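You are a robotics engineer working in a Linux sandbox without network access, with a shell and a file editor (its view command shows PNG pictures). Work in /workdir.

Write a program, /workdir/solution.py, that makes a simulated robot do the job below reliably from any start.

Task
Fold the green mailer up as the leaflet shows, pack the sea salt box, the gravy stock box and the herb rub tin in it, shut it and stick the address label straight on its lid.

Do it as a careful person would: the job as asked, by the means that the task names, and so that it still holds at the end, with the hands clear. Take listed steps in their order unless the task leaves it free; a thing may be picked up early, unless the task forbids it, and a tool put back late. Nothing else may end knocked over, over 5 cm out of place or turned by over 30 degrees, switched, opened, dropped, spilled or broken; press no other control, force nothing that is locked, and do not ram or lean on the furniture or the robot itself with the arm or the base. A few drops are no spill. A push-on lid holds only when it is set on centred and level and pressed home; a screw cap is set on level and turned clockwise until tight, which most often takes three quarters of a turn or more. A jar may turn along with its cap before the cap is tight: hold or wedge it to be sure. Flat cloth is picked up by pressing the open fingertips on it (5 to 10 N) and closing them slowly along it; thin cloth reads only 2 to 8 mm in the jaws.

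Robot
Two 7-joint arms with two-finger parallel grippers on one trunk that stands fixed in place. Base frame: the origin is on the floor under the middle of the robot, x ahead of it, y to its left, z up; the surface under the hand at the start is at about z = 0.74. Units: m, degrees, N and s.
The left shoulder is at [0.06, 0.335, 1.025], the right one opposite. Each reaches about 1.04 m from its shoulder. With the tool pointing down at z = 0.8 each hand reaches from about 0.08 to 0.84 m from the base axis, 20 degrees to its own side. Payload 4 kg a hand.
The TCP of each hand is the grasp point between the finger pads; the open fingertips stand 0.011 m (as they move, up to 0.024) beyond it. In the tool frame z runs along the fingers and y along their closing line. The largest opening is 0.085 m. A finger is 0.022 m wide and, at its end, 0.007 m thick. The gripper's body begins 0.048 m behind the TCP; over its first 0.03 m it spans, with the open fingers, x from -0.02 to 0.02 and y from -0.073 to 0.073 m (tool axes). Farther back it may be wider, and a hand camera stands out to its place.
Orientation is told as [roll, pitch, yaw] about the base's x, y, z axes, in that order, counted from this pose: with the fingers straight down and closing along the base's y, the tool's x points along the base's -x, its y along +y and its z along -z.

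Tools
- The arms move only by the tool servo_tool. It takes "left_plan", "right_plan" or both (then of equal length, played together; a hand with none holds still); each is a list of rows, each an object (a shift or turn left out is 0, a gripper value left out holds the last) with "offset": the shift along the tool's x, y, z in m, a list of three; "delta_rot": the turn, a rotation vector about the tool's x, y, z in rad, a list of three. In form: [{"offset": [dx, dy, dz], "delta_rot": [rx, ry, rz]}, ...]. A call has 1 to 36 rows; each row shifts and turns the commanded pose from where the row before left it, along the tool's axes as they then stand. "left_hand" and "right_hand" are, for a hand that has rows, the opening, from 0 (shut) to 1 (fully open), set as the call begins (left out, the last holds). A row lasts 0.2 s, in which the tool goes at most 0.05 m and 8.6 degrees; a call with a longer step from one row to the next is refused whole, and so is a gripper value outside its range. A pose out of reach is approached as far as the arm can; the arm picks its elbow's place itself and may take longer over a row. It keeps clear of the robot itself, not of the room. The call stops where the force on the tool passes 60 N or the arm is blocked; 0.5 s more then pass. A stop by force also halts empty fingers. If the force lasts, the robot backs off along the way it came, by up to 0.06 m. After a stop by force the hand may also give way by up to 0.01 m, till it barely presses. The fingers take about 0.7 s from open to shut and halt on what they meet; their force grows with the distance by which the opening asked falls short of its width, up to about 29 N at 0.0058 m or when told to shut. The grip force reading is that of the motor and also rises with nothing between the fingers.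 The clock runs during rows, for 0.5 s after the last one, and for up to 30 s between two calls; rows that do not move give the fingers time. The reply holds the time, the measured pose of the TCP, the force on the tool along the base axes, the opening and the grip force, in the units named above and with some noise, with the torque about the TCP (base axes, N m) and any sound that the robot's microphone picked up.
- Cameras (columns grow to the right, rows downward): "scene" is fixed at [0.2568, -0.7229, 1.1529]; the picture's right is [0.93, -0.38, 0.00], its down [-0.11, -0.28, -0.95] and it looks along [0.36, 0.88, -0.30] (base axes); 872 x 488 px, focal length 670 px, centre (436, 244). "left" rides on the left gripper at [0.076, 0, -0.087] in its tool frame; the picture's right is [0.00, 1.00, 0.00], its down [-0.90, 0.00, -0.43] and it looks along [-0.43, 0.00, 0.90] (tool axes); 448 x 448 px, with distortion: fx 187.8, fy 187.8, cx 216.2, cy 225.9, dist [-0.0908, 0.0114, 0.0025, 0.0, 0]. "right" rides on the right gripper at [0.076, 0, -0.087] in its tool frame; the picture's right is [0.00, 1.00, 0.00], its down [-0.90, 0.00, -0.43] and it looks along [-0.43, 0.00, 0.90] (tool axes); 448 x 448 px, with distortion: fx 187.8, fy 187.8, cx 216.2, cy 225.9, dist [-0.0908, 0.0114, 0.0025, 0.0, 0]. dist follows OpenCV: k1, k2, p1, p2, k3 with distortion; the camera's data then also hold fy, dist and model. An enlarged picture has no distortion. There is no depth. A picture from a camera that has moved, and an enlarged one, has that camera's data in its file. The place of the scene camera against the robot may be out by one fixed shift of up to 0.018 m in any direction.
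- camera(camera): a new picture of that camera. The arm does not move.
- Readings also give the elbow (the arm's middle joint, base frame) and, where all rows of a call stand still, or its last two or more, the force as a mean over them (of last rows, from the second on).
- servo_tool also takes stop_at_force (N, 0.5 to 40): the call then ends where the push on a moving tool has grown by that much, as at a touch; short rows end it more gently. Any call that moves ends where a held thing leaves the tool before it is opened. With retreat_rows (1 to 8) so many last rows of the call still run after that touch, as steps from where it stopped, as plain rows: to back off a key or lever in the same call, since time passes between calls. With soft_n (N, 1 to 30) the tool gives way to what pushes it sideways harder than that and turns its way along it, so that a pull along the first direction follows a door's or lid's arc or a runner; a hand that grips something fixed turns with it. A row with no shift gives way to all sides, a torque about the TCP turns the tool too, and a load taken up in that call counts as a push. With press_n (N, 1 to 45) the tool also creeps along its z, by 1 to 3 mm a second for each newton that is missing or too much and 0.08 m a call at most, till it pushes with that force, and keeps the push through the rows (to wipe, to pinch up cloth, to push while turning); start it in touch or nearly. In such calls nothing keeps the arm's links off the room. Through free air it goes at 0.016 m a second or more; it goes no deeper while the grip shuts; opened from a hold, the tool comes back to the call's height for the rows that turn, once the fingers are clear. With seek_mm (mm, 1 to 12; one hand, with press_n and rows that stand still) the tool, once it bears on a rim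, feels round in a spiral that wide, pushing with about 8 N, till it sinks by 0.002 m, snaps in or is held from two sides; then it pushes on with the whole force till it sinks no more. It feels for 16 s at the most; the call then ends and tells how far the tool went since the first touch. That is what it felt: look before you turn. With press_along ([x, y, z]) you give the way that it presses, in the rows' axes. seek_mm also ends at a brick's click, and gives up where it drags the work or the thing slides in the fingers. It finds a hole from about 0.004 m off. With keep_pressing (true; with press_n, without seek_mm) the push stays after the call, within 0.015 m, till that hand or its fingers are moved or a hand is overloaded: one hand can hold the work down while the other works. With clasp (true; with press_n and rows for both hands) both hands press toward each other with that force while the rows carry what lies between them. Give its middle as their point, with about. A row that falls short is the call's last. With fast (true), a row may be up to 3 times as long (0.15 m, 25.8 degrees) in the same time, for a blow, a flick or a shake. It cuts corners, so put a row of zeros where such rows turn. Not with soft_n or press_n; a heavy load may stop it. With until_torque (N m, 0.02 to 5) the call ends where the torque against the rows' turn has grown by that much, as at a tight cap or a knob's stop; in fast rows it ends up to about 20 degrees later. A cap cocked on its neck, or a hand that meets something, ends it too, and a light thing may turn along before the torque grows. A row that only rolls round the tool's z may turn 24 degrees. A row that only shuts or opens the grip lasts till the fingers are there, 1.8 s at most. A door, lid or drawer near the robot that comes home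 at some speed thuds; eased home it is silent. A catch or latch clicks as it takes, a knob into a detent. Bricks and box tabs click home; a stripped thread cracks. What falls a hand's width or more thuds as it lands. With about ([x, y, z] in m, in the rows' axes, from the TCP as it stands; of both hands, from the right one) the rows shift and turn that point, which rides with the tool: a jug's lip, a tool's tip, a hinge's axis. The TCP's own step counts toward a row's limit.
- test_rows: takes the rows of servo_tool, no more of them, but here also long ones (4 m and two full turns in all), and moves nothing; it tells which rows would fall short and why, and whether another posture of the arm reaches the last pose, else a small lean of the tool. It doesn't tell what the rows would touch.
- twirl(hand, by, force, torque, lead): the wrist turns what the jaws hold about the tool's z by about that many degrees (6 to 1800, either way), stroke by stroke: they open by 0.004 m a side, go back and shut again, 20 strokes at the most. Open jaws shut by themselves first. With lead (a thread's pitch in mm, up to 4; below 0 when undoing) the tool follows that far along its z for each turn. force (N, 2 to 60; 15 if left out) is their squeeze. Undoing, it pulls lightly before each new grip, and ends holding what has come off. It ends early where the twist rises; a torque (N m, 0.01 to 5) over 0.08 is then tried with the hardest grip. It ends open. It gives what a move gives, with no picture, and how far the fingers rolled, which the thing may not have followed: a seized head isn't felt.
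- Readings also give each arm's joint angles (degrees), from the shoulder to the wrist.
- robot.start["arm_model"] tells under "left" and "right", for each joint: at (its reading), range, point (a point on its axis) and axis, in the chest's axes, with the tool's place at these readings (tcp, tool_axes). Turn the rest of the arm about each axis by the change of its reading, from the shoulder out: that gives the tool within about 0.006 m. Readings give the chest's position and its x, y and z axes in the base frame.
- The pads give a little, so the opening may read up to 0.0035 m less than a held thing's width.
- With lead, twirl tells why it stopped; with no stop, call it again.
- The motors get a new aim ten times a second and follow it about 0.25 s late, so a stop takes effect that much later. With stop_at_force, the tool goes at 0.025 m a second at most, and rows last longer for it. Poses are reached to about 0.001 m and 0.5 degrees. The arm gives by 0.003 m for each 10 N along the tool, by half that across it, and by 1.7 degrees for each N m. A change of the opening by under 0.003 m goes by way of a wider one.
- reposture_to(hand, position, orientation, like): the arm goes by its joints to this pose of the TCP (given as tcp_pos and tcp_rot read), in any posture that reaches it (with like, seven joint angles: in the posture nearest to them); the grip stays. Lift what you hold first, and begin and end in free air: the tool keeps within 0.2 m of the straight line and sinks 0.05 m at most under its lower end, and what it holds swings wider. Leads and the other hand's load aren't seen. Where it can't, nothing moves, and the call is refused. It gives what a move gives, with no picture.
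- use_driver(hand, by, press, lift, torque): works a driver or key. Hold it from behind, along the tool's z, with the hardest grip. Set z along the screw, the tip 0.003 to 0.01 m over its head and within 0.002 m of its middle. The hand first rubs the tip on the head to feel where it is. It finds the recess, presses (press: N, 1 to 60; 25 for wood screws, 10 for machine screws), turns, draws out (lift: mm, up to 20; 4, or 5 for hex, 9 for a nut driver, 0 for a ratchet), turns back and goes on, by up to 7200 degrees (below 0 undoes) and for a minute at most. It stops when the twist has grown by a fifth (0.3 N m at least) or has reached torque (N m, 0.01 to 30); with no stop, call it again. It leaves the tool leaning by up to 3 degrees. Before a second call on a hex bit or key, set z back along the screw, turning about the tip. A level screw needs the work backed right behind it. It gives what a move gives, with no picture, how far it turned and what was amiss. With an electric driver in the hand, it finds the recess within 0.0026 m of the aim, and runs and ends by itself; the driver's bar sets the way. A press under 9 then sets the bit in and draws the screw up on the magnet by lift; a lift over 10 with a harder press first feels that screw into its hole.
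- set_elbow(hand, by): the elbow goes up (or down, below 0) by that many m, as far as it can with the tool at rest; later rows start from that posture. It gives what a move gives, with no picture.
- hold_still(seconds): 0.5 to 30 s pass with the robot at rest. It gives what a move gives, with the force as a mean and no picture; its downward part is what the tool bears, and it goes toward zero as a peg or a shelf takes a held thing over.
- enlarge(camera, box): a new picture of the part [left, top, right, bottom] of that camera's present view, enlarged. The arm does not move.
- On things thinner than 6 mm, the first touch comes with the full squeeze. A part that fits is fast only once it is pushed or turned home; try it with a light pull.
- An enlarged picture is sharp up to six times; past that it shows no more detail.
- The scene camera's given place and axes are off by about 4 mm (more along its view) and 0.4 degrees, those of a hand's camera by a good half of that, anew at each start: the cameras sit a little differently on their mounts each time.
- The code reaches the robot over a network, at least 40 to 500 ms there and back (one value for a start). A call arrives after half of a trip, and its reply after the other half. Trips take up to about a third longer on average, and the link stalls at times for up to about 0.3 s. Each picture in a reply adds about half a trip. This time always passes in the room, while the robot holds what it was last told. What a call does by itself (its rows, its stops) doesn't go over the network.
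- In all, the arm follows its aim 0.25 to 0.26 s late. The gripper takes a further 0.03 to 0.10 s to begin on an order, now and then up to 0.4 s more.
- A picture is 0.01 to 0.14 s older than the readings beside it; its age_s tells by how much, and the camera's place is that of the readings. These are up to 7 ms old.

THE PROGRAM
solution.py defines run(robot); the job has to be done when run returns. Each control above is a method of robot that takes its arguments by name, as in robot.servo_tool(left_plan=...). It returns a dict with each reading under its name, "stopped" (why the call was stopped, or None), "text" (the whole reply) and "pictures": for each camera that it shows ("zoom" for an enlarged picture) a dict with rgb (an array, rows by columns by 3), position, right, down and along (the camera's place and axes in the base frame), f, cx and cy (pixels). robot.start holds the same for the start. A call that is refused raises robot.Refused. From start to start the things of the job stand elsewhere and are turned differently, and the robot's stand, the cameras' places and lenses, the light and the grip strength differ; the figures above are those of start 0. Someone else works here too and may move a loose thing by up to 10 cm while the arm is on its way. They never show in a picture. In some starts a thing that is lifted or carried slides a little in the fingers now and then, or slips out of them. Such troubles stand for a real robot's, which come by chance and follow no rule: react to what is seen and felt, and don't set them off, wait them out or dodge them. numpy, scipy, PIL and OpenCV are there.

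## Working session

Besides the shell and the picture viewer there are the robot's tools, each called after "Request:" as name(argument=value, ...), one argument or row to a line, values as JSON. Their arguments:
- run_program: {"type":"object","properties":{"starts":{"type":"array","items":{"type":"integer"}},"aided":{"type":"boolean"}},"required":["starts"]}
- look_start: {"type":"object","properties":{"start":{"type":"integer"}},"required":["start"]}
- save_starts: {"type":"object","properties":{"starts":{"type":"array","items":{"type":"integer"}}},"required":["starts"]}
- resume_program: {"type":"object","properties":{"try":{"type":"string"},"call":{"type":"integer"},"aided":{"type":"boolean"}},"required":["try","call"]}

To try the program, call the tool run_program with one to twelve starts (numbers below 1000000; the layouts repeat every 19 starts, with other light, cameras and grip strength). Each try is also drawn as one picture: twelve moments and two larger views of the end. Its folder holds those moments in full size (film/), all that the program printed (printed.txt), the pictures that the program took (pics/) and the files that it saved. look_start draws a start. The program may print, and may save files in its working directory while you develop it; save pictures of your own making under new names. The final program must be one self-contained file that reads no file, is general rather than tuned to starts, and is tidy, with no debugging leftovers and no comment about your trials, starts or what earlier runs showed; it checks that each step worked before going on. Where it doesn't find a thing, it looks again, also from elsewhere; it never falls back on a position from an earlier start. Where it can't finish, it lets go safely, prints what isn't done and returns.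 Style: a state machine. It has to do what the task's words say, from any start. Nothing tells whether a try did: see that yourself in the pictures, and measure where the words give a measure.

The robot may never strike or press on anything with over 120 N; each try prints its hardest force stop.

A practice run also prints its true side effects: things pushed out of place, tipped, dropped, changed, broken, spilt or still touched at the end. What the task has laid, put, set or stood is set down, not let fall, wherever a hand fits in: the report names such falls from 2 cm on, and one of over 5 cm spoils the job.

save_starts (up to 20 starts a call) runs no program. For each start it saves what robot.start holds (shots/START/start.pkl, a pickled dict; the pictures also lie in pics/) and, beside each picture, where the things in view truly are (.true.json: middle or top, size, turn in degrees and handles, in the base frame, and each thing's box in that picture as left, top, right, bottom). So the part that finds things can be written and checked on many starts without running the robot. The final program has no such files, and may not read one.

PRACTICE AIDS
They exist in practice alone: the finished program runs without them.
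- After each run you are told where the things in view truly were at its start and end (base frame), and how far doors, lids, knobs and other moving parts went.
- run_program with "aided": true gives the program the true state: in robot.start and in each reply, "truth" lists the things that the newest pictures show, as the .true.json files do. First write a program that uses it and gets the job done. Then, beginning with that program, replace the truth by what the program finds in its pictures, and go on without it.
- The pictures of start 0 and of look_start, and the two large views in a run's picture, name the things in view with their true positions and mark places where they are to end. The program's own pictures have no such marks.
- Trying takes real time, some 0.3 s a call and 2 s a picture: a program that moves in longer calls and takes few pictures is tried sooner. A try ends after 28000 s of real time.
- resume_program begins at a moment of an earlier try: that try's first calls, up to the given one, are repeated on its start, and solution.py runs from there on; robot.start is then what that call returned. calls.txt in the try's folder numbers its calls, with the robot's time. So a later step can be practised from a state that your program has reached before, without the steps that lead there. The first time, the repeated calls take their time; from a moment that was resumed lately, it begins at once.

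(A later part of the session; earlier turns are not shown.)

```bash
cd /workdir; cat src/a_head.py src/b_arms.py src/c_box.py
```

```text
"""Fold the green mailer, pack the three goods in it, shut it and label it.

Lengths are in m and angles in degrees. The mailer's own frame has its origin on the table
under the middle of its floor, u to its right, v toward its lid and w up.
"""
import re
from collections import namedtuple
from functools import partial
from itertools import islice, product, takewhile

import cv2
import numpy as np
from scipy.sparse import csr_matrix
from scipy.sparse.csgraph import dijkstra
from scipy.spatial.transform import Rotation

HANDS = ("left", "right")
OTHER = {"left": "right", "right": "left"}
SIDE = {"left": -1, "right": 1}


class Trouble(Exception):
    """A step did not work."""


def vec(*values):
    return np.array(values, float)


def cos(angle):
    return np.cos(np.radians(angle))


def sin(angle):
    return np.sin(np.radians(angle))


def turn(axis, angle):
    """The rotation matrix for a turn about a unit axis."""
    return Rotation.from_rotvec(np.radians(angle) * np.asarray(axis, float)).as_matrix()


def turn_z(angle):
    return np.array([[cos(angle), -sin(angle), 0], [sin(angle), cos(angle), 0], [0, 0, 1]])


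def wrap(angle, period=360):
    return (angle + period / 2) % period - period / 2


def sweep(first, last, step):
    """Even steps from first to last, both included."""
    return np.linspace(first, last, max(1, int(np.ceil(abs(last - first) / step))) + 1)


# ---------------------------------------------------------------------------- the arms

FULL_OPENING = 0.085
PAD_HALF_WIDTH = 0.011
PAD_THICKNESS = 0.0065
FINGERS_DOWN = np.diag([-1.0, 1.0, -1.0])
MAX_YAW = 25        # the wrists turn through the 360 degrees below this
SHOULDER = {"left": vec(0.06, 0.335, 1.025), "right": vec(0.06, -0.335, 1.025)}
WRIST_TO_TCP = 0.3095
WRIST_REACH = 0.25, 0.71
POSTURE = {"left": [15, 22, 38, 90, -14, 74, -66], "right": [20, 24, -20, 80, 8, 78, 45]}    # at a yaw of -90

# The tool's point `tip` is to be at `point`, with the hand turned by `yaw` about the vertical
# and its wrist leaning toward the level vector `lean`, by that many degrees.
Aim = namedtuple("Aim", "point yaw lean tip")


def finger_reach(opening):
    """How far the fingertips stand beyond the TCP."""
    return np.sqrt(0.05715 ** 2 - (opening / 2 - 0.0054) ** 2) - 0.0329


def fingertips(opening=0.0, x=0.0, y=0.0):
    return vec(x, y, finger_reach(opening))


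def lean_matrix(lean):
    return Rotation.from_rotvec(np.radians([-lean[1], lean[0], 0])).as_matrix()


def pose_of(aim):
    axes = lean_matrix(aim.lean) @ turn_z(aim.yaw) @ FINGERS_DOWN
    return aim.point - axes @ aim.tip, axes


def within_reach(hand, aim):
    """The aim, with the wrist leaned where it would be too far from its shoulder or too near."""
    for _ in range(12):
        place, axes = pose_of(aim)
        back = SHOULDER[hand] - (place - WRIST_TO_TCP * axes[:, 2])
        excess = np.linalg.norm(back) - np.clip(np.linalg.norm(back), *WRIST_REACH)
        if abs(excess) < 1e-5:
            break
        aim = aim._replace(lean=aim.lean + back[:2] / np.linalg.norm(back[:2]) * np.clip(160 * excess, -8, 8))
    return aim


def wrist_yaw(yaw):
    return MAX_YAW - (MAX_YAW - yaw) % 360


def aim_of(pose, tip):
    place, axes = pose
    up = -axes[:, 2]
    level = np.hypot(up[0], up[1])
    lean = up[:2] * np.degrees(np.arctan2(level, up[2])) / max(level, 1e-9)
    spin = lean_matrix(lean).T @ axes @ FINGERS_DOWN
    return Aim(place + axes @ tip, wrist_yaw(np.degrees(np.arctan2(spin[1, 0], spin[0, 0]))), lean, tip)


def blend(first, last, share):
    return Aim(*(a + (b - a) * share for a, b in zip(first, last)))


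def gap_between(first, last):
    """The distance and the angle between two poses."""
    angle = np.degrees(Rotation.from_matrix(first[1].T @ last[1]).magnitude())
    return np.linalg.norm(last[0] - first[0]), angle


class Arms:
    """Moves the hands through absolute aims and keeps the newest readings."""

    def __init__(self, robot):
        self.robot = robot
        self.reading = robot.start
        self.commanded = {hand: self.pose(hand) for hand in HANDS}
        self.sounds = []
        self.load = None        # the good in the left hand

    def pose(self, hand):
        angles = self.reading[hand + "_tcp_rot"]
        axes = Rotation.from_euler("xyz", angles, degrees=True).as_matrix() @ FINGERS_DOWN
        return vec(*self.reading[hand + "_tcp_pos"]), axes

    def force(self, hand):
        return vec(*self.reading[hand + "_wrist_force"])

    def opening(self, hand):
        return self.reading[hand + "_opening"]

    def tip(self, hand, tip=None):
        """Where a point of the tool is; by default the middle of the fingertips."""
        place, axes = self.pose(hand)
        return place + axes @ (fingertips(self.opening(hand)) if tip is None else tip)

    def aim(self, hand, tip=None):
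        """The hand's present aim."""
        return aim_of(self.commanded[hand], fingertips(self.opening(hand)) if tip is None else tip)

    def move(self, paths, grips=None, step=0.04, **options):
        """Take each hand through its list of aims; tells whether a touch ended the move."""
        rows = self._rows(paths, step)
        left_over = len(next(iter(rows.values())))
        while left_over:
            part = {hand: poses[-left_over:][:36] for hand, poses in rows.items()}
            done, touched = self._send(part, grips or {}, options)
            if touched:
                return True
            left_over -= done
        return False

    def go(self, hand, *aims, grip=None, **options):
        return self.move({hand: aims}, None if grip is None else {hand: grip}, **options)

    def stay(self, hand, rows=3, grip=None, **options):
        """Rows that stand still: time for the fingers, and a mean force."""
        return self.go(hand, *[self.aim(hand)] * rows, grip=grip, **options)

    def shift(self, hand, by, **options):
        aim = self.aim(hand)
        return self.go(hand, aim._replace(point=aim.point + by), **options)

    def settle(self, hand):
        """In free air, take up the steady part of the arm's error."""
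        place, axes = self.commanded[hand]
        self.commanded[hand] = place + 0.7 * (self.pose(hand)[0] - place), axes

    def rise(self, hands, z):
        """Take those of the hands that are lower straight up to that height."""
        aims = {hand: self.aim(hand) for hand in hands}
        paths = {hand: [aim._replace(point=vec(*aim.point[:2], z))] for hand, aim in aims.items() if aim.point[2] < z - 0.02}
        if paths:
            self.move(paths)

    def reposture(self, hand, aim):
        """Go to an aim by the joints, in the posture from which the wrist has its whole turn."""
        place, axes = pose_of(aim)
        angles = Rotation.from_matrix(axes @ FINGERS_DOWN).as_euler("xyz", degrees=True)
        self.reading = self.robot.reposture_to(hand=hand, position=place.tolist(), orientation=angles.tolist(), like=POSTURE[hand])
        self.commanded[hand] = self.pose(hand)

    def _rows(self, paths, step):
        """The pose after each row. Hands with equally many aims pass them together."""
        legs = {}
        for hand, aims in paths.items():
            last = self.aim(hand, aims[0].tip)
            if abs(last.yaw - aims[0].yaw) > 350:
                last = last._replace(yaw=aims[0].yaw + wrap(last.yaw - aims[0].yaw))
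            legs[hand] = []
            for aim in aims:
                aim = within_reach(hand, aim)
                probes = [pose_of(blend(last, aim, share)) for share in np.linspace(0, 1, 7)]
                length, angle = 6 * np.max([gap_between(*pair) for pair in zip(probes, probes[1:])], 0)
                legs[hand].append((last, aim, max(1, int(np.ceil(max(length / step, angle / 8))))))
                last = aim
        if len({len(leg) for leg in legs.values()}) == 1:
            counts = np.max([[count for _, _, count in leg] for leg in legs.values()], 0)
            legs = {hand: [(a, b, n) for (a, b, _), n in zip(leg, counts)] for hand, leg in legs.items()}
        rows = {hand: [pose_of(blend(a, b, k / n)) for a, b, n in leg for k in range(1, n + 1)]
                for hand, leg in legs.items()}
        longest = max(map(len, rows.values()))
        return {hand: poses + poses[-1:] * (longest - len(poses)) for hand, poses in rows.items()}

    def _send(self, rows, grips, options):
        """One call; tells how many rows are done and whether a touch ended it."""
        call = dict(options)
        for hand, poses in rows.items():
            place, axes = self.commanded[hand]
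            call[hand + "_plan"] = plan = []
            for next_place, next_axes in poses:
                offset = axes.T @ (next_place - place)
                spin = Rotation.from_matrix(axes.T @ next_axes).as_rotvec()
                offset *= min(1, 0.0499 / max(np.linalg.norm(offset), 1e-9))
                spin *= min(1, 0.1495 / max(np.linalg.norm(spin), 1e-9))
                plan.append({"offset": offset.round(6).tolist(), "delta_rot": spin.round(6).tolist()})
                place, axes = place + axes @ offset, axes @ Rotation.from_rotvec(spin).as_matrix()
            self.commanded[hand] = place, axes
            if hand in grips:
                call[hand + "_hand"] = float(np.clip(grips[hand] / FULL_OPENING, 0, 1))
        self.reading = self.robot.servo_tool(**call)
        stopped = self.reading["stopped"] or ""
        self.sounds += re.findall("click|thud", self.reading["text"])
        short = "out of reach" in self.reading["text"]
        wanted = dict(self.commanded)
        for hand in HANDS if stopped else rows if short else ():
            self.commanded[hand] = self.pose(hand)
            distance, angle = gap_between(wanted[hand], self.commanded[hand])
            if short and not stopped and (distance > 0.012 or angle > 5):
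                raise Trouble(f"the {hand} hand could not reach its aim")
        if self.load and ("left the tool" in stopped or self.opening("left") < self.load.width - 0.01):
            name, self.load = self.load.name, None
            raise Trouble(f"the {name} slipped out of the hand")
        count = len(next(iter(rows.values())))
        if not stopped:
            return count, False
        touched = "as much as was asked" in stopped
        if not touched and "left the tool" not in stopped:
            raise Trouble("the arm was stopped: " + stopped)
        gaps = [[gap_between(pose, self.pose(hand)) for pose in poses] for hand, poses in rows.items()]
        done = int(np.argmin((np.array(gaps) @ [1, 0.002]).sum(0)))
        for hand in HANDS:
            # A stop also relaxes the hand that holds the work down.
            if hand not in rows and gap_between(wanted[hand], self.commanded[hand])[0] > 0.003:
                self._send({hand: [wanted[hand]] * 2}, {}, {})
        return done, touched


# ---------------------------------------------------------------------------- the mailer

CARD = 0.003
HINGE_W = CARD / 2
HALF_LENGTH = 0.0983        # to the creases of the side walls
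HALF_WIDTH = 0.059          # to the creases of the front and back walls
WALL = 0.073
EAR_HINGE, EAR = 0.095, 0.056
WALL_TOP, INNER_WALL, TAB = 0.0068, 0.072, 0.003
LID, TUCK = 0.115, 0.066
WING_HINGE, WING = 0.087, 0.066


class Frame:
    """A place on the table with a turn about the vertical."""

    def __init__(self, x, y, z, yaw):
        self.origin, self.yaw, self.axes = vec(x, y, z), yaw, turn_z(yaw)

    def to_base(self, point):
        return self.origin + np.asarray(point, float) @ self.axes.T

    def to_local(self, point):
        return (np.asarray(point, float) - self.origin) @ self.axes

    def aim(self, point, camera, lean=(0, 0), tip=None):
        """An aim in this frame; `camera` is the direction in which the hand's camera stands out."""
        return Aim(self.to_base(point), wrist_yaw(self.yaw + camera + 180), self.axes[:2, :2] @ vec(*lean),
                   fingertips() if tip is None else tip)


TO_RIGHT, TO_BACK, TO_LEFT, TO_FRONT = 0, 90, 180, 270
OUTWARD = {"left": TO_LEFT, "right": TO_RIGHT}
```

```bash
cd /workdir; cat src/d_sight.py src/e_things.py src/e_v_table.py
```

```text
# ---------------------------------------------------------------------------- seeing

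CAMERAS = HANDS + ("scene",)
MOUNT_SPREAD = {"left": vec(*[0.003] * 3, *[0.005] * 3), "right": vec(*[0.003] * 3, *[0.005] * 3),
                "scene": vec(*[0.012] * 3, *[0.008] * 3)}

# `measure` is how strongly a pixel shows the colour; `least` is the share of its brightness that counts.
Colour = namedtuple("Colour", "measure least")
GREEN = Colour(lambda r, g, b: g - np.maximum(r, b), 0.13)
BLUE = Colour(lambda r, g, b: np.minimum(b - r, 2.5 * (b - g)), 0.06)
RED = Colour(lambda r, g, b: r - g - 1.5 * np.maximum(g - b, 0), 0.1)
YELLOW = Colour(lambda r, g, b: np.minimum(r, g) - b - np.abs(r - g) / 2, 0.11)
WHITE = Colour(lambda r, g, b: cv2.morphologyEx(np.minimum(r, b), cv2.MORPH_CLOSE, np.ones((5, 5))) - 0.5, 0.0)


class View:
    """A picture without distortion, its colours as shares of the table's grey."""

    def __init__(self, camera, picture, mount):
        self.camera, self.mount = camera, mount
        self.given = vec(*picture["position"]), np.column_stack([picture[key] for key in ("right", "down", "along")])
        self.lens = np.array([[picture["f"], 0, picture["cx"]], [0, picture.get("fy", picture["f"]), picture["cy"]], [0, 0, 1]])
        rgb = np.ascontiguousarray(picture["rgb"]).astype(np.float32)
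        light = rgb.reshape(-1, 3)[::7]
        light = light[np.ptp(light, axis=1) < 0.25 * light.max(1)]
        rgb /= np.median(light[light[:, 1] >= np.percentile(light[:, 1], 65)], 0)
        if "dist" in picture:
            bent, self.lens = self.lens, self.lens + [[0, 0, 30], [0, 0, 30], [0, 0, 0]]
            size = rgb.shape[1] + 60, rgb.shape[0] + 60
            maps = cv2.initUndistortRectifyMap(bent, vec(*picture["dist"]), None, self.lens, size, cv2.CV_32FC1)
            rgb = cv2.remap(rgb, *maps, cv2.INTER_LINEAR)
        self.rgb = cv2.GaussianBlur(rgb, (0, 0), 0.6)
        self.brightness = self.rgb.max(2)
        self.chroma = self.brightness - self.rgb.min(2)
        self.dark = (self.brightness < 0.36) & (self.chroma < 0.05)
        self.own_hand = np.zeros_like(self.dark)
        if camera in HANDS:
            blobs = cv2.connectedComponents(self.dark.astype(np.uint8))[1]
            self.own_hand = self.dark & np.isin(blobs, blobs[-1])
        self.layers = {}

    def pose(self):
        place, axes = self.given
        return place + axes @ self.mount[:3], axes @ Rotation.from_rotvec(self.mount[3:]).as_matrix()

    def matrix(self):
        place, axes = self.pose()
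        return self.lens @ np.column_stack([axes.T, -axes.T @ place])

    def project(self, points):
        matrix = self.matrix()
        image = points @ matrix[:, :3].T + matrix[:, 3]
        return image[..., :2] / np.maximum(image[..., 2:], 0.01)

    def plain(self):
        """Which pixels look like bare table."""
        contrast = cv2.morphologyEx(self.rgb, cv2.MORPH_GRADIENT, np.ones((3, 3))).max(2)
        busy = (contrast > 0.08) | (self.chroma > 0.06) | (self.brightness < 0.55)
        return cv2.morphologyEx(busy.astype(np.uint8), cv2.MORPH_CLOSE, np.ones((9, 9))) == 0

    def layer(self, colour):
        """How strongly each pixel shows a colour, and a vote: 1 for it, -1 against, 0 where hidden."""
        if colour not in self.layers:
            measure = colour.measure(*cv2.split(self.rgb))
            shown = (measure > colour.least * (self.brightness + 0.08)).astype(np.uint8)
            shown = cv2.morphologyEx(shown, cv2.MORPH_CLOSE, np.ones((3, 3)))
            hidden = self.own_hand if colour is WHITE else self.dark
            self.layers[colour] = measure, np.where(shown, 1, np.where(hidden, 0, -1)).astype(np.float32)
        return self.layers[colour]


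def sample(image, pixels):
    return cv2.remap(image, pixels.astype(np.float32), None, cv2.INTER_LINEAR)


class Chart:
    """A grid over the work area, for pictures laid out on a level plane: x down the rows, y across."""

    def __init__(self, cell, corner=(0.1, -0.8), size=(1.0, 1.7)):
        self.cell, self.corner = cell, vec(*corner)
        self.shape = tuple(np.round(vec(*size) / cell).astype(int))

    def place_of(self, index):
        return self.corner + self.cell * np.asarray(index)

    def index_of(self, place):
        return np.clip(np.round((place - self.corner) / self.cell).astype(int), 0, vec(*self.shape).astype(int) - 1)

    def read(self, image, places):
        return image[tuple(np.moveaxis(self.index_of(places[..., :2]), -1, 0))]

    def lay(self, view, image, z):
        plane = np.array([[0, self.cell, self.corner[0]], [self.cell, 0, self.corner[1]], [0, 0, z], [0, 0, 1]])
        warp = view.matrix() @ plane
        rows, columns = np.indices(self.shape)
        ahead = warp[2, 0] * columns + warp[2, 1] * rows + warp[2, 2] > 0.01
        return ahead * cv2.warpPerspective(image.astype(np.float32), warp, self.shape[::-1], flags=cv2.INTER_LINEAR | cv2.WARP_INVERSE_MAP)

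    def votes(self, views, colour, z):
        """The mean vote of the views that see each cell."""
        laid = np.array([self.lay(view, view.layer(colour)[1], z) for view in views])
        return laid.sum(0) / np.maximum(np.abs(laid).sum(0), 1)

    def paint(self, polygons):
        image = np.zeros(self.shape, np.uint8)
        for polygon in polygons:
            corners = (polygon[:, :2] - self.corner)[:, ::-1] / self.cell
            cv2.fillConvexPoly(image, np.round(corners * 16).astype(np.int32), 1, shift=4)
        return image

    def places(self):
        return self.place_of(np.moveaxis(np.indices(self.shape), 0, -1))

    def distance_from(self, place):
        return np.linalg.norm(self.places() - place[:2], axis=2)

    def distance_to(self, taken):
        return self.cell * cv2.distanceTransform((taken == 0).astype(np.uint8), cv2.DIST_L2, 5)


def rectangle(u0, u1, v0, v1):
    return [(u0, v0), (u1, v0), (u1, v1), (u0, v1)]


def covered(corners, normals, eye, rays, depth=np.inf):
    """Which rays from the eye pass through a convex face, within that multiple of their length."""
    relative = corners - eye
    sides = np.tensordot(rays, np.cross(relative, np.roll(relative, -1, 1)), (1, 2))
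    reach = (relative[:, 0] * normals).sum(1) / (rays @ normals.T + 1e-12)
    return (((sides >= 0).all(2) | (sides <= 0).all(2)) & (reach > 0) & (reach < depth)).any(1)


class Shape:
    """Convex faces on hinged parts. Its state is x, y, z, yaw and the angle of each hinge."""

    def __init__(self, colour, faces, hinges=(), thickness=0.0):
        self.colour, self.hinges, self.thickness = colour, hinges, thickness
        self.parts = np.array([part for part, _ in faces])
        most = max(len(outline) for _, outline in faces)
        self.corners = np.array([[*outline, *[outline[-1]] * (most - len(outline))] for _, outline in faces], float)
        areas = np.cross(self.corners, np.roll(self.corners, -1, 1)).sum(1)
        self.normals = areas / np.linalg.norm(areas, axis=1, keepdims=True)
        marks = []
        for face, outline in enumerate(self.corners):
            for first, second in zip(outline, np.roll(outline, -1, 0)):
                length = np.linalg.norm(second - first)
                count = int(round(length / (0.007 if thickness else 0.004)))
                marks += [(face, first + (second - first) * (k + 0.5) / count, (second - first) / length) for k in range(count)]
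        self.mark_faces, self.marks, self.tangents = map(np.array, zip(*marks))
        self.outwards = np.cross(self.tangents, self.normals[self.mark_faces])
        eye = vec(0, 0, 5)
        self.cut = (thickness > 0) & ~covered(self.corners, self.normals, eye, self.marks + 0.001 * self.outwards - eye)

    def placements(self, state):
        """The turn and the shift of each face."""
        turns, shifts = [turn_z(state[3])], [state[:3]]
        for (parent, point, axis), angle in zip(self.hinges, state[4:]):
            turns.append(turns[parent] @ turn(axis, angle))
            shifts.append(shifts[parent] + (turns[parent] - turns[-1]) @ point)
        return np.array(turns)[self.parts], np.array(shifts)[self.parts]

    def outlines(self, state):
        turns, shifts = self.placements(state)
        return self.corners @ turns.transpose(0, 2, 1) + shifts[:, None]

    def points(self, state):
        turns, shifts = self.placements(state)
        return np.einsum("nij,nj->ni", turns[self.mark_faces], self.marks) + shifts[self.mark_faces]

    def matches(self, views, z, chart, yaws, where=1, rim=None):
        """The places (x, y, yaw) where the flat shape matches best on a level plane, the best first."""
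        votes, cell = chart.votes(views, self.colour, z), chart.cell
        half = cell * np.ceil((np.linalg.norm(self.corners[..., :2], axis=2).max() + 0.06) / cell)
        stencil, scores = Chart(cell, (-half, -half), (2 * half + cell,) * 2), []
        for yaw in yaws:
            inside = stencil.paint(self.corners @ turn_z(yaw).T)
            around = stencil.distance_to(inside) < 0.014 if rim is None else stencil.paint([rim @ turn_z(yaw).T])
            around = around * (1 - inside)
            scores.append(cv2.filter2D(votes, -1, (inside / inside.sum() - around / around.sum()) / 2, borderType=cv2.BORDER_CONSTANT))
        best = np.max(scores, 0) * where
        for _ in range(4):
            index = np.unravel_index(best.argmax(), best.shape)
            if best[index] < 0.4:
                return
            yield vec(*chart.place_of(index), yaws[np.argmax([score[index] for score in scores])])
            best[chart.distance_from(chart.place_of(index)) < 0.04] = 0

    def overlap(self, state, views):
        """The votes of the pixels that the shape covers, in a coarse drawing."""
        outlines, total = self.outlines(state), 0
        for view in views:
            votes = view.layer(self.colour)[1][::2, ::2]
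            drawing = np.zeros(votes.shape, np.uint8)
            for corners in np.round(np.clip(view.project(outlines), -4000, 4000) * 8).astype(np.int32):
                cv2.fillConvexPoly(drawing, corners, 1, shift=4)
            total += votes[drawing > 0].sum()
        return total

    def scan(self, state, index, values, views):
        """The state with one value changed to the one that overlaps best; in doubt it stays."""
        trials = np.tile(state, (len(values) + 1, 1))
        trials[1:, index] = values
        return max(trials, key=lambda trial: self.overlap(trial, views) - 1.5 * abs(trial[index] - state[index]))

    def fit_roughly(self, state, spread, views):
        """Move each free value in shrinking steps for as long as the overlap grows."""
        expected, state = state, state.copy()
        free = np.flatnonzero(spread)

        def worth(trial):
            return self.overlap(trial, views) - 6 * (((trial - expected)[free] / spread[free]) ** 2).sum()

        best = worth(state)
        for share in (1, 1, 0.5, 0.5, 0.25, 0.12):
            for index in free:
                for step in (share * spread[index], -share * spread[index]):
                    while True:
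                        trial = state.copy()
                        trial[index] += step
                        gain = worth(trial) - best
                        if gain <= 0:
                            break
                        state, best = trial, best + gain
        return state

    def edges_in(self, view, state, reach):
        """Match the visible outline to the picture's edges.

        Returns the marks that were matched, how far off each is in pixels, how that changes as
        the mark moves, and how many marks should have been seen.
        """
        measure, votes = view.layer(self.colour)
        turns = self.placements(state)[0]
        outlines, normals = self.outlines(state), np.einsum("fij,fj->fi", turns, self.normals)
        tangents, outwards = (np.einsum("nij,nj->ni", turns[self.mark_faces], x) for x in (self.tangents, self.outwards))
        eye, axes = view.pose()
        points = self.points(state)
        distance = np.linalg.norm(points - eye, axis=1, keepdims=True)
        rays = (points - eye) / distance
        facing = (rays * normals[self.mark_faces]).sum(1, keepdims=True)
        across = np.cross(tangents, rays)
        across *= np.sign((across * outwards).sum(1, keepdims=True)) / (np.linalg.norm(across, axis=1, keepdims=True) + 1e-9)
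        cut_shows = self.cut & ((rays * outwards).sum(1) < -0.3)
        points = points - np.sign(facing) * normals[self.mark_faces] * self.thickness / 2
        beyond = points + across * (0.0005 + 1.5 * distance / view.lens[0, 0])
        pixels = view.project(points)
        seen = (np.abs(facing[:, 0]) > 0.08) & ((points - eye) @ axes[:, 2] > 0.05)
        seen &= ((pixels > 3) & (pixels < vec(*votes.shape[::-1]) - 4)).all(1)
        seen &= ~covered(outlines, normals, eye, points - eye, 0.996) & (cut_shows | ~covered(outlines, normals, eye, beyond - eye))
        index = np.flatnonzero(seen)
        if not len(index):
            return index, np.zeros(0), np.zeros((0, 3)), 0
        points, pixels = points[index], pixels[index]
        along = view.project(points + 1e-4 * tangents[index]) - pixels
        normal = along[:, ::-1] * (1, -1) / (np.linalg.norm(along, axis=1, keepdims=True) + 1e-12)
        normal *= np.sign((normal * (view.project(beyond[index]) - pixels)).sum(1, keepdims=True))
        offsets = np.arange(-reach - 1.5, reach + 1.6, 0.5)
        profile = sample(measure, pixels[:, None] + normal[:, None] * offsets[:, None])
        drop, offsets = profile[:, :-4] - profile[:, 4:], offsets[2:-2]
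        peak = 1 + (drop * np.exp(-0.5 * (offsets / reach) ** 2))[:, 1:-1].argmax(1)
        before, here, after = (drop[np.arange(len(peak)), peak + k] for k in (-1, 0, 1))
        miss = offsets[peak] + np.clip(0.25 * (after - before) / np.maximum(2 * here - before - after, 1e-6), -0.5, 0.5)
        sides = sample(votes, pixels[:, None] + normal[:, None] * (miss[:, None, None] + vec(-2, 3)[:, None]))
        open_to_view = (np.abs(sides) > 0.3).all(1)
        matched = open_to_view & (here > 0.025) & (sides[:, 0] > 0)
        slope = np.column_stack([((view.project(points + 1e-4 * axis) - pixels) * normal).sum(1) for axis in np.eye(3)]) / 1e-4
        return index[matched], miss[matched], slope[matched], open_to_view.sum()

    def fit(self, state, spread, views, calibrate=False, reaches=(7, 5, 3.5, 2.5, 2, 2)):
        """Fit the outline to the edges in the views; with `calibrate`, the cameras' mounts too.

        Returns the state, the doubt that is left in it, and the share of the outline that was found.
        """
        expected, state = state, state.copy()
        free = np.flatnonzero(spread)
        mounts = {view.camera: view.mount for view in views} if calibrate else {}
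        scales = np.concatenate([spread[free], *[MOUNT_SPREAD[camera] for camera in mounts]])
        for reach in reaches:
            points = self.points(state)
            moves = np.array([self.points(state + 0.01 * spread * (np.arange(len(state)) == k)) - points for k in free]) / 0.01
            stiffness, pull = np.eye(len(scales)), -np.concatenate([(state - expected)[free], *mounts.values()]) / scales
            found = wanted = 0
            for view in views:
                index, miss, slope, count = self.edges_in(view, state, reach)
                rows = np.zeros((len(index), len(scales)))
                rows[:, :len(free)] = np.einsum("knj,nj->nk", moves[:, index], slope)
                if calibrate:
                    eye, axes = view.pose()
                    column = len(free) + 6 * list(mounts).index(view.camera)
                    rows[:, column:column + 6] = -np.hstack([slope @ axes, np.cross(points[index] - eye, slope) @ axes]) * MOUNT_SPREAD[view.camera]
                weighted = rows.T / (1 + (miss / (0.35 * reach)) ** 2)
                stiffness, pull = stiffness + weighted @ rows, pull + weighted @ miss
                found, wanted = found + (np.abs(miss) < 1.2).sum(), wanted + count
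            step = np.linalg.solve(stiffness, pull) * scales
            state[free] += step[:len(free)]
            for mount, change in zip(mounts.values(), step[len(free):].reshape(-1, 6)):
                mount += change
        doubt = np.zeros(len(state))
        doubt[free] = (np.sqrt(np.diag(np.linalg.inv(stiffness))) * scales)[:len(free)]
        return state, doubt, found / max(wanted, 20)


def prism(colour, outline, height):
    """A thing with upright sides."""
    top = [(*corner, height) for corner in outline]
    sides = [[(*a, 0), (*b, 0), (*b, height), (*a, height)] for a, b in zip(outline, outline[1:] + outline[:1])]
    return Shape(colour, [(0, face) for face in [top] + sides])


# ---------------------------------------------------------------------------- the things

def mailer_shape():
    """The blank's panels, each with its parent, a point of its crease and the way it lies from there."""
    side_top = HALF_LENGTH + WALL
    inner, rim = side_top + WALL_TOP, HALF_WIDTH + WALL
    end, tuck = inner + INNER_WALL, rim + LID
    ear = [(EAR_HINGE, 0.0625), (0.1502, 0.064), (0.1502, 0.1145), (0.124, 0.1285), (EAR_HINGE, 0.13)]
    wing = [(WING_HINGE, 0.134), (0.11, 0.141), (0.131, 0.158), (0.1513, 0.184), (0.1513, 0.218), (WING_HINGE, 0.241)]
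    flap = [(0.0827, tuck), (0.0827, 0.294), (0.077, 0.308), (0.063, 0.314)]
    panels = {"front": ("floor", (0, -HALF_WIDTH), (0, -1), rectangle(-EAR_HINGE, EAR_HINGE, -rim, -HALF_WIDTH)),
              "back": ("floor", (0, HALF_WIDTH), (0, 1), rectangle(-EAR_HINGE, EAR_HINGE, HALF_WIDTH, rim)),
              "lid": ("back", (0, rim), (0, 1), rectangle(-WING_HINGE, WING_HINGE, rim, tuck)),
              "tuck": ("lid", (0, tuck), (0, 1), flap + [(-u, v) for u, v in flap[::-1]])}
    for hand, side in SIDE.items():
        inner_wall = [(inner, -0.0563), (end, -0.0533), (end, 0.0533), (inner, 0.0563)]
        for name, parent, crease, outline in (
                ("front ear", "front", EAR_HINGE, [(u, -v) for u, v in ear]),
                ("back ear", "back", EAR_HINGE, ear),
                ("wing", "lid", WING_HINGE, wing),
                ("wall", "floor", HALF_LENGTH, rectangle(HALF_LENGTH, side_top, -0.0604, 0.0604)),
                ("top", hand + " wall", side_top, rectangle(side_top, inner, -0.0563, 0.0563)),
                ("inner", hand + " top", inner, inner_wall)):
            panels[f"{hand} {name}"] = parent, (side * crease, 0), (side, 0), [(side * u, v) for u, v in outline]
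    names = ["floor", *panels]
    outlines = [rectangle(-HALF_LENGTH, HALF_LENGTH, -HALF_WIDTH, HALF_WIDTH)] + [panel[3] for panel in panels.values()]
    faces = [(part, [(u, v, HINGE_W) for u, v in outline]) for part, outline in enumerate(outlines)]
    hinges = [(names.index(parent), vec(*point, HINGE_W), np.cross(vec(*way, 0), vec(0, 0, 1))) for parent, point, way, _ in panels.values()]
    return Shape(GREEN, faces, hinges, CARD), list(panels)


MAILER, CREASES = mailer_shape()




def block(colour, length, width, height):
    return prism(colour, rectangle(-length / 2, length / 2, -width / 2, width / 2), height)


def tin(colour, width, height):
    return prism(colour, [(cos(a) * width / 2, sin(a) * width / 2) for a in range(0, 360, 20)], height)


# `place` is where it is set down in the mailer, `push_to` the u to which it is then slid, `hold_at`
# how far in front of its middle the fingers take it and `lean` how far the wrist leans forward.
Good = namedtuple("Good", "name shape length width height place push_to hold_at lean")
GOODS = (Good("sea salt box", block(BLUE, 0.070, 0.046, 0.018), 0.070, 0.046, 0.018, (-0.016, 0.004), -0.052, 0.0, 0),
         Good("herb rub tin", tin(YELLOW, 0.052, 0.018), 0.052, 0.052, 0.018, (0.018, 0.022), 0.051, 0.0, 11),
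         Good("gravy stock box", block(RED, 0.075, 0.040, 0.017), 0.075, 0.040, 0.017, (0.002, 0.004), None, 0.015, 0))

LABEL_HALF = 0.046
# The label's state ends with how far its right side and its front are raised.
LABEL = Shape(WHITE, [(2, [(u, v, 0) for u, v in rectangle(-LABEL_HALF, LABEL_HALF, -LABEL_HALF, LABEL_HALF)])],
              [(0, vec(0, 0, 0), vec(0, -1, 0)), (1, vec(0, 0, 0), vec(-1, 0, 0))])
FEEDER_HEIGHT = 0.0755
FEEDER_TOP = np.array([(u, v, 0) for u, v in rectangle(-0.06, 0.06, -0.022, 0.096)])


# ---------------------------------------------------------------------------- the table

class Table:
    """The table top: its near edge, and the places on it that are not bare."""

    def __init__(self, views, z, blank):
        self.chart = chart = Chart(0.004)
        seen = np.array([chart.lay(view, ~view.own_hand & (view.brightness > 0), z) > 0.99 for view in views])
        plain = np.array([chart.lay(view, view.plain(), z) > 0.5 for view in views])
        greys = np.array([chart.lay(view, np.clip(view.rgb[..., 0], 0.5, 1), z) for view in views])
        from_blank = chart.distance_to(chart.paint(blank))
        hidden = ~(np.roll(seen, -2, 1) & np.roll(seen, 2, 1)) | (from_blank < 0.02)
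        rises = np.ma.array(np.roll(greys, -2, 1) - np.roll(greys, 2, 1), mask=hidden)
        self.edge = self.find_edge(np.ma.median(rises, 0).filled(0))
        bare = (plain & seen).sum(0) >= np.maximum(1, 0.4 * seen.sum(0))
        taken = ~bare & (from_blank > 0.01) & (self.inward(chart.places()) > 0.02)
        self.taken = cv2.morphologyEx(taken.astype(np.uint8), cv2.MORPH_OPEN, np.ones((2, 2))) > 0

    def find_edge(self, rises):
        """The straight line at which the brightness rises most, going away from the robot."""
        y = np.arange(-0.5, 0.55, 0.01)
        lines = np.array([(slope, x) for slope in np.arange(-0.15, 0.151, 0.005) for x in np.arange(0.15, 0.55, 0.002)])
        x = lines[:, :1] * y + lines[:, 1:]
        along = self.chart.read(rises, np.stack([x, 0 * x + y], -1))
        return lines[np.clip(along, -0.15, 0.15).sum(1).argmax()]

    def inward(self, places):
        """How far places are from the near edge."""
        return places[..., 0] - np.polyval(self.edge, places[..., 1])

    def forget(self, place, radius):
        """Strike out a thing that is kept track of by itself, and any specks."""
        taken = self.taken & (self.chart.distance_from(place) > radius)
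        _, blobs, stats, _ = cv2.connectedComponentsWithStats(taken.astype(np.uint8))
        self.taken = taken & (stats[blobs, cv2.CC_STAT_AREA] > 60)

    def room(self, polygons):
        """For each cell, the distance to the nearest fixed thing or polygon; negative within one."""
        taken = self.taken | (self.chart.paint(polygons) > 0)
        return self.chart.distance_to(taken) - self.chart.distance_to(~taken)


def cheapest_path(cost, first, last):
    """The cheapest way through a grid of costs, never going back along its first axis."""
    nodes = np.arange(cost.size).reshape(cost.shape)
    tails, heads, weights = [], [], []
    for step in product((0, 1), (-1, 0, 1), (-1, 0, 1)):
        if any(step):
            inner = np.s_[:len(cost) - step[0], 1:-1, 1:-1]
            tails.append(nodes[inner].ravel())
            heads.append(np.roll(nodes, np.negative(step), (0, 1, 2))[inner].ravel())
            weights.append(np.linalg.norm(step) * cost.ravel()[heads[-1]])
    graph = csr_matrix((np.concatenate(weights), (np.concatenate(tails), np.concatenate(heads))), (cost.size,) * 2)
    before = dijkstra(graph, indices=nodes[first], return_predecessors=True)[1]
    path = [nodes[last]]
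    while before[path[-1]] >= 0:
        path.append(before[path[-1]])
    return np.column_stack(np.unravel_index(path[::-1], cost.shape))
```

```bash
cd /workdir; cat src/f_watch.py src/g_move.py
```

```text
# ---------------------------------------------------------------------------- keeping track

TABLE_HEIGHT = 0.74
BASE = Frame(0, 0, 0, 0)
# Places of the fingertips from which the hands' cameras overlook the table, with the cameras' directions.
VANTAGES = [{"left": BASE.aim((*left, 1.03), camera), "right": BASE.aim((*right, 1.03), camera)}
            for left, right, camera in (((0.52, 0.34), (0.52, -0.04), 90), ((0.5, 0.27), (0.5, -0.15), 0),
                                        ((0.62, 0.4), (0.62, -0.35), 0), ((0.42, 0.2), (0.42, -0.3), 150))]
GOOD_MATCH = 0.5


def frame_of(state):
    return Frame(*state[:3], wrap(state[3]))


def state_of(frame, angles=()):
    return vec(*frame.origin, frame.yaw, *angles)


class Watcher:
    """Knows from pictures where the things are and how far each crease is folded."""

    def __init__(self, robot):
        self.robot, self.arms = robot, Arms(robot)
        self.mounts = {camera: np.zeros(6) for camera in CAMERAS}
        self.z = TABLE_HEIGHT
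        self.table = self.box = self.label = None
        self.places = {}
        self.folds = dict.fromkeys(CREASES, 0.0)
        self.fold_spreads = dict.fromkeys(CREASES, 0.0)
        self.unfolded = {}      # the angles that creases had before the present step

    def look(self, cameras=CAMERAS):
        return [View(camera, self.robot.camera(camera=camera)["pictures"][camera], self.mounts[camera]) for camera in cameras]

    def overlook(self, first=0):
        """Yields all views so far, from one more vantage each time."""
        views = []
        for vantage in VANTAGES[first:] + VANTAGES[:first]:
            self.arms.rise(HANDS, 1.03)
            self.arms.move({hand: [aim] for hand, aim in vantage.items()}, dict.fromkeys(HANDS, FULL_OPENING))
            views = views + self.look(HANDS if views else CAMERAS)
            yield views

    def find(self, shape, views, z, spread, yaws, where, plane=0.0, rim=None):
        """The frame of a rigid thing that lies at the height z, or None."""
        chart = self.table.chart
        overhead = [view for view in views if view.camera in HANDS]
        for x, y, yaw in shape.matches(overhead, z + plane, chart, yaws, where, rim):
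            state, doubt, share = shape.fit(vec(x, y, z, yaw, *spread[4:] * 0), spread, views, reaches=(6, 4, 3, 2.5, 2, 2))
            if share > GOOD_MATCH and max(doubt[:2]) < 0.003:
                return frame_of(state)
        return None

    def work_area(self):
        places = self.table.chart.places()
        return (self.table.inward(places) > 0) & (places[..., 0] < 1) & (np.abs(places[..., 1]) < 0.66)

    def find_good(self, good, views, where, z=None):
        round_one = good.length == good.width
        return self.find(good.shape, views, z or self.z, vec(0.01, 0.01, 0, 0 if round_one else 10),
                         [0] if round_one else range(0, 180, 10), where, 0.7 * good.height)

    def find_label(self, views, where):
        return self.find(LABEL, views, self.z + FEEDER_HEIGHT, vec(0.01, 0.01, 0.002, 6, 0, 0), range(0, 360, 6), where, rim=FEEDER_TOP)

    def find_blank(self, views, calibrate=False):
        """The frame of the flat mailer, or None."""
        overhead = [view for view in views if view.camera in HANDS]
        flat = [0] * len(CREASES)
        for x, y, yaw in MAILER.matches(overhead, self.z + CARD, Chart(0.007), range(0, 360, 6)):
            state, _, share = MAILER.fit(vec(x, y, self.z, yaw, *flat), vec(0.02, 0.02, 0, 5, *flat), views, calibrate, (12, 9, 7, 5, 3.5, 2.5, 2, 2, 2))
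            if share > 0.7:
                return frame_of(state)
            if calibrate:
                for mount in self.mounts.values():
                    mount[:] = 0
        return None

    def near(self, frame, radius=0.14):
        return self.work_area() & (self.table.chart.distance_from(frame.origin) < radius)

    def feeder(self):
        """The outline of the feeder with the label that stands out over it."""
        return [self.label.to_base(FEEDER_TOP), self.label.to_base(LABEL.corners[0])]

    def expect(self, folds):
        """Note to what angle creases are about to be folded, and within how much."""
        for name, (angle, spread) in folds.items():
            self.unfolded.setdefault(name, self.folds[name])
            self.folds[name], self.fold_spreads[name] = angle, spread

    def locate(self, views=None):
        """Find the mailer again as it now stands; tells how far it was from where it had been."""
        views = views or self.look()
        hinge_spreads = list(self.fold_spreads.values())
        spread = vec(0.006, 0.006, 0, 2, *hinge_spreads)
        expected = state_of(self.box, self.folds.values())
        results = []
        for shift in [(0, 0), (0, 0)] + [(0.07 * cos(a), 0.07 * sin(a)) for a in range(0, 360, 60)]:
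            state = expected.copy()
            state[:2] += shift
            if results:
                state = MAILER.fit_roughly(state, vec(0.03, 0.03, 0, 8, *[0] * len(CREASES)), views)
            for name, before in self.unfolded.items():
                low, high = sorted((before, self.folds[name]))
                state = MAILER.scan(state, 4 + CREASES.index(name), sweep(low - 10, high + 10, 8), views)
            results.append(MAILER.fit(MAILER.fit_roughly(state, spread, views), spread, views))
            if results[-1][2] > 0.65:
                break
        state, doubt, share = max(results, key=lambda result: result[2])
        state, doubt, share = self.checked(state, doubt, share, len(results))
        if share < GOOD_MATCH:
            raise Trouble("the mailer is not to be seen as it should be")
        self.box, self.unfolded = frame_of(state), {}
        for name, angle, spread in zip(CREASES, state[4:], doubt[4:]):
            self.folds[name], self.fold_spreads[name] = angle, spread and min(np.hypot(spread, 4), 12)
        return np.linalg.norm(state[:2] - expected[:2]) + 0.003 * abs(wrap(state[3] - expected[3]))

    def require(self, name, least, most=180):
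        if not least <= self.folds[name] <= most:
            raise Trouble(f"the crease of the {name} stands at {self.folds[name]:.0f} degrees")


# ---------------------------------------------------------------------------- making room

GRIP_HEIGHT = 0.008
CLASP_V, EAR_END = 0.09, 0.1502
WORK_YAW = -90


def patch(u0, u1, v0, v1):
    return np.array([(u, v, 0) for u in sweep(u0, u1, 0.02) for v in sweep(v0, v1, 0.02)])


# Where the hands come down on the table, and where they pass low over it, while they fold.
FINGER_ROOM = np.vstack([patch(-0.29, 0.29, -0.07, 0.07), patch(-0.21, 0.21, -0.14, 0.33)])
HAND_ROOM = np.vstack([patch(-0.3, 0.3, -0.16, 0.18), patch(-0.24, 0.24, 0.18, 0.3)])
OUTLINE = MAILER.marks[MAILER.cut][::3]
CLASP_POINTS = np.array([(side * (EAR_END + 0.02), CLASP_V, 0) for side in (-1, 1)])

# The direction of the hand's camera, and how far the wrist leans toward it.
Grasp = namedtuple("Grasp", "camera lean")


def heading(direction):
    return np.degrees(np.arctan2(direction[1], direction[0]))


def wrist_of(aim):
    place, axes = pose_of(aim)
    return place - WRIST_TO_TCP * axes[:, 2]


class Mover(Watcher):
    """Takes the goods in the left hand and slides the mailer with both."""

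    def travel(self, aims, height, grips=None):
        """Up to a clear height, across, and down to each hand's aim."""
        paths = {}
        for hand, aim in aims.items():
            now = self.arms.aim(hand, aim.tip)
            top = self.z + height
            paths[hand] = [now._replace(point=vec(*now.point[:2], max(top, now.point[2]))),
                           aim._replace(point=vec(*aim.point[:2], max(top, aim.point[2]))), aim]
        if grips:
            self.arms.move({hand: path[:1] for hand, path in paths.items()},
                           {hand: self.arms.opening(hand) + 0.003 for hand in paths})
            paths = {hand: path[1:] for hand, path in paths.items()}
        self.arms.move(paths, grips)
        for hand in aims:
            self.arms.settle(hand)

    def feel_table(self):
        """Touch the middle of the flat card to learn the table's height."""
        arms = self.arms
        self.travel({"left": BASE.aim(self.box.to_base((0, 0.06, 0.025)), 90)}, 0.15, {"left": 0.0})
        if not arms.shift("left", vec(0, 0, -0.045), step=0.003, stop_at_force=3):
            raise Trouble("the table is not where it seems to be")
        arms.stay("left", 2)
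        self.z = arms.tip("left")[2] - CARD
        arms.shift("left", vec(0, 0, 0.02), step=0.012)

    @staticmethod
    def grasp_aim(good, place, grasp, w):
        frame = Frame(*place.origin, grasp.camera - TO_FRONT)
        return frame.aim((0, -good.hold_at, w), TO_FRONT, (0, -grasp.lean), fingertips(good.width))

    def grasp_for(self, good, leans):
        """A grasp within the arm's reach with the first of these leans that allows one, or None."""
        place = self.places[good.name]
        toward = heading(SHOULDER["left"] - place.origin) % 360
        cameras = [min(toward, 165), 90] if good.length == good.width else [place.yaw, place.yaw + 180]
        cameras = sorted((c for c in cameras if abs(wrap(c - 45)) < 145), key=lambda c: abs(wrap(c - 100)))
        for tolerance in (1, 8):
            for grasp in (Grasp(camera, lean) for lean in leans for camera in cameras):
                aim = self.grasp_aim(good, place, grasp, GRIP_HEIGHT)
                if np.linalg.norm(within_reach("left", aim).lean - aim.lean) < tolerance:
                    return grasp
        return None

    def packing_leans(self, good):
        return range(good.lean, 17, 2)

    def seek(self, good):
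        """Look for a good all over the table."""
        for views in self.overlook():
            place = self.find_good(good, views, self.work_area())
            if place:
                self.places[good.name] = place
                return
        raise Trouble(f"the {good.name} is not to be seen")

    def pick(self, good, leans):
        """Take a good from the table; tells the grasp, or None if no such grasp reaches it."""
        arms = self.arms
        opening = min(FULL_OPENING, good.width + 0.028)
        for height in (0.11, 0.045, 0.045, 0.045, 0.045):
            grasp, place = self.grasp_for(good, leans), self.places[good.name]
            if not grasp:
                return None
            self.travel({"left": self.grasp_aim(good, place, grasp, height)}, height, {"left": opening})
            seen = self.find_good(good, self.look(("left", "scene")), self.near(place))
            self.seen(good, seen)
            if not seen:
                self.seek(good)
                continue
            self.places[good.name] = seen
            if height < 0.1 and np.linalg.norm(seen.origin - place.origin) < 0.006:
                break
        else:
            raise Trouble(f"the {good.name} is not where it was seen")
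        if good.length != good.width:
            grasp = grasp._replace(camera=grasp.camera + wrap(seen.yaw - grasp.camera, 180))
        arms.go("left", self.grasp_aim(good, seen, grasp, 0.028), step=0.015)
        if arms.go("left", self.grasp_aim(good, seen, grasp, GRIP_HEIGHT), step=0.004, stop_at_force=5):
            raise Trouble(f"a finger came down on the {good.name}")
        arms.stay("left", 3, grip=0.0)
        self.note("gripped", ["left"])
        if abs(arms.opening("left") - good.width) > 0.006:
            raise Trouble(f"the {good.name} is not in the hand")
        arms.load = good
        arms.go("left", self.grasp_aim(good, seen, grasp, 0.035), step=0.02)
        return grasp

    def set_down(self, good, aim_at):
        """Lower the good till it bears on something, and let go."""
        arms = self.arms
        arms.settle("left")
        if not arms.go("left", aim_at(GRIP_HEIGHT - 0.007), step=0.004, stop_at_force=2.5):
            raise Trouble(f"the {good.name} met no ground")
        self.note("down", ["left"])
        arms.load = None
        arms.stay("left", 3, grip=good.width + 0.007)
        arms.go("left", aim_at(max(0.04, arms.tip("left")[2] - self.z + 0.02)), step=0.015)

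    def park(self, good, keep_out):
        """Move a good to a bare place that is easy to reach and clear of the given points."""
        grasp = self.pick(good, sorted(range(-45, 46, 5), key=abs))
        if not grasp:
            raise Trouble(f"the {good.name} is out of reach")
        chart, start = self.table.chart, self.places[good.name]
        places = chart.places()
        room = [self.table.room(self.feeder()) - 0.01, self.table.inward(places), self.distance_to_points(keep_out)]
        room += [chart.distance_from(place.origin) - 0.05 for name, place in self.places.items() if name != good.name]
        reach = chart.distance_from(SHOULDER["left"])
        worth = np.minimum(np.min(room, 0), 0.06) - 0.03 * chart.distance_from(start.origin) - np.abs(reach - np.clip(reach, 0.34, 0.62))
        worth[(places[..., 1] < 0.1) | (places[..., 1] > 0.58)] = -1
        goal = Frame(*places[np.unravel_index(worth.argmax(), worth.shape)], self.z, 120)
        aim_at = partial(self.grasp_aim, good, goal, grasp._replace(camera=goal.yaw))
        self.arms.go("left", aim_at(0.035))
        self.set_down(good, aim_at)
        self.places[good.name] = goal

    def distance_to_points(self, points):
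        chart = self.table.chart
        marked = np.zeros(chart.shape, bool)
        marked[tuple(chart.index_of(points[:, :2]).T)] = True
        return chart.distance_to(marked)

    def work_place(self):
        """Where to fold: the lid away, the front wall over the table's edge, room for the hands."""
        table = self.table
        room, frames = table.room(self.feeder()), []
        for y in np.arange(-0.06, 0.181, 0.005):
            edge = np.polyval(table.edge, y)
            frames.append(Frame(np.clip(0.44, edge + 0.075, edge + 0.11), y, self.z, WORK_YAW))

        def cost(frame):
            crowding = np.maximum(0, 0.01 - table.chart.read(room, frame.to_base(HAND_ROOM)))
            goods = frame.to_local([place.origin for place in self.places.values()])
            in_the_way = np.linalg.norm(goods[:, None] - FINGER_ROOM, axis=2).min(1) < 0.045
            return 2 * crowding.sum() + 0.03 * in_the_way.sum() + abs(frame.origin[1])

        return min(frames, key=cost)

    def route_to(self, goal):
        """Frames along which the flat mailer slides to the goal, as clear of other things as can be."""
        table, pivot = self.table, vec(0, CLASP_V, 0)
        ends = np.array([frame.to_base(pivot)[:2] for frame in (self.box, goal)])
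        grid = Chart(0.01, ends.min(0) - 0.16, np.ptp(ends, axis=0) + 0.32)
        yaws = sweep(self.box.yaw, self.box.yaw + wrap(goal.yaw - self.box.yaw), 5)
        room = table.room(self.feeder())
        from_goods = self.distance_to_points(np.array([place.origin for place in self.places.values()]))
        cost = []
        for yaw in yaws:
            outline, tips = (grid.places()[:, :, None] + ((points - pivot) @ turn_z(yaw).T)[:, :2] for points in (OUTLINE, CLASP_POINTS))
            far = np.linalg.norm(tips[:, :, ::1 if sin(yaw) < 0 else -1] - [SHOULDER[hand][:2] for hand in HANDS], axis=3)
            wants = ((0.025 - table.chart.read(room, outline), 20), (0.06 - table.chart.read(room, tips), 20),
                     (0.05 - table.chart.read(from_goods, outline), 1), (0.03 - table.inward(tips), 20), (far - 0.7, 5))
            cost.append(1 + sum(weight * (100 * np.maximum(lack, 0).max(2)) ** 2 for lack, weight in wants))
        cells = cheapest_path(np.array(cost), (0, *grid.index_of(ends[0])), (-1, *grid.index_of(ends[1])))
        path = np.column_stack([grid.place_of(cells[:, 1:]), yaws[cells[:, 0]]])
        path = np.vstack([[(*ends[0], yaws[0])] * 3, path[1:-1], [(*ends[1], yaws[-1])] * 3])
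        path = (path[:-2] + path[1:-1] + path[2:]) / 3
        return [Frame(*vec(x, y, self.z) - turn_z(yaw) @ pivot, yaw) for x, y, yaw in path]

    def slide(self, frames, half, v, w):
        """Clasp the mailer between the fingertips at u = ±half and slide it through the frames.

        It ends early where the hands have to change sides, or if the mailer is not at the first frame.
        """
        arms = self.arms
        way = -np.sign(sin(frames[0].yaw + np.clip(frames[-1].yaw - frames[0].yaw, -10, 10)))
        frames = frames[:1] + list(takewhile(lambda frame: way * sin(frame.yaw) < 0.2, frames[1:]))

        def at(frame, gap, up=0.0):
            return {hand: frame.aim((way * SIDE[hand] * (half + PAD_HALF_WIDTH + gap), v, w + up), 90 + 90 * way) for hand in HANDS}

        def move(*stations, step):
            arms.move({hand: [aims[hand] for aims in stations] for hand in HANDS}, step=step)

        self.travel(at(frames[0], 0.01, 0.035), 0.13, dict.fromkeys(HANDS, 0.0))
        if self.locate() > 0.008:
            return
        move(at(self.box, 0.01, 0.005), step=0.015)
        for hand in HANDS:
            arms.settle(hand)
        move(at(self.box, 0.007), at(self.box, -0.0025), step=0.004)
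        self.note("clasped")
        move(*[at(frame, -0.0025) for frame in frames[1:]], step=0.016)
        self.box = frames[-1]
        self.note("slid")
        move(at(self.box, 0.006), at(self.box, 0.01, 0.04), step=0.015)
```

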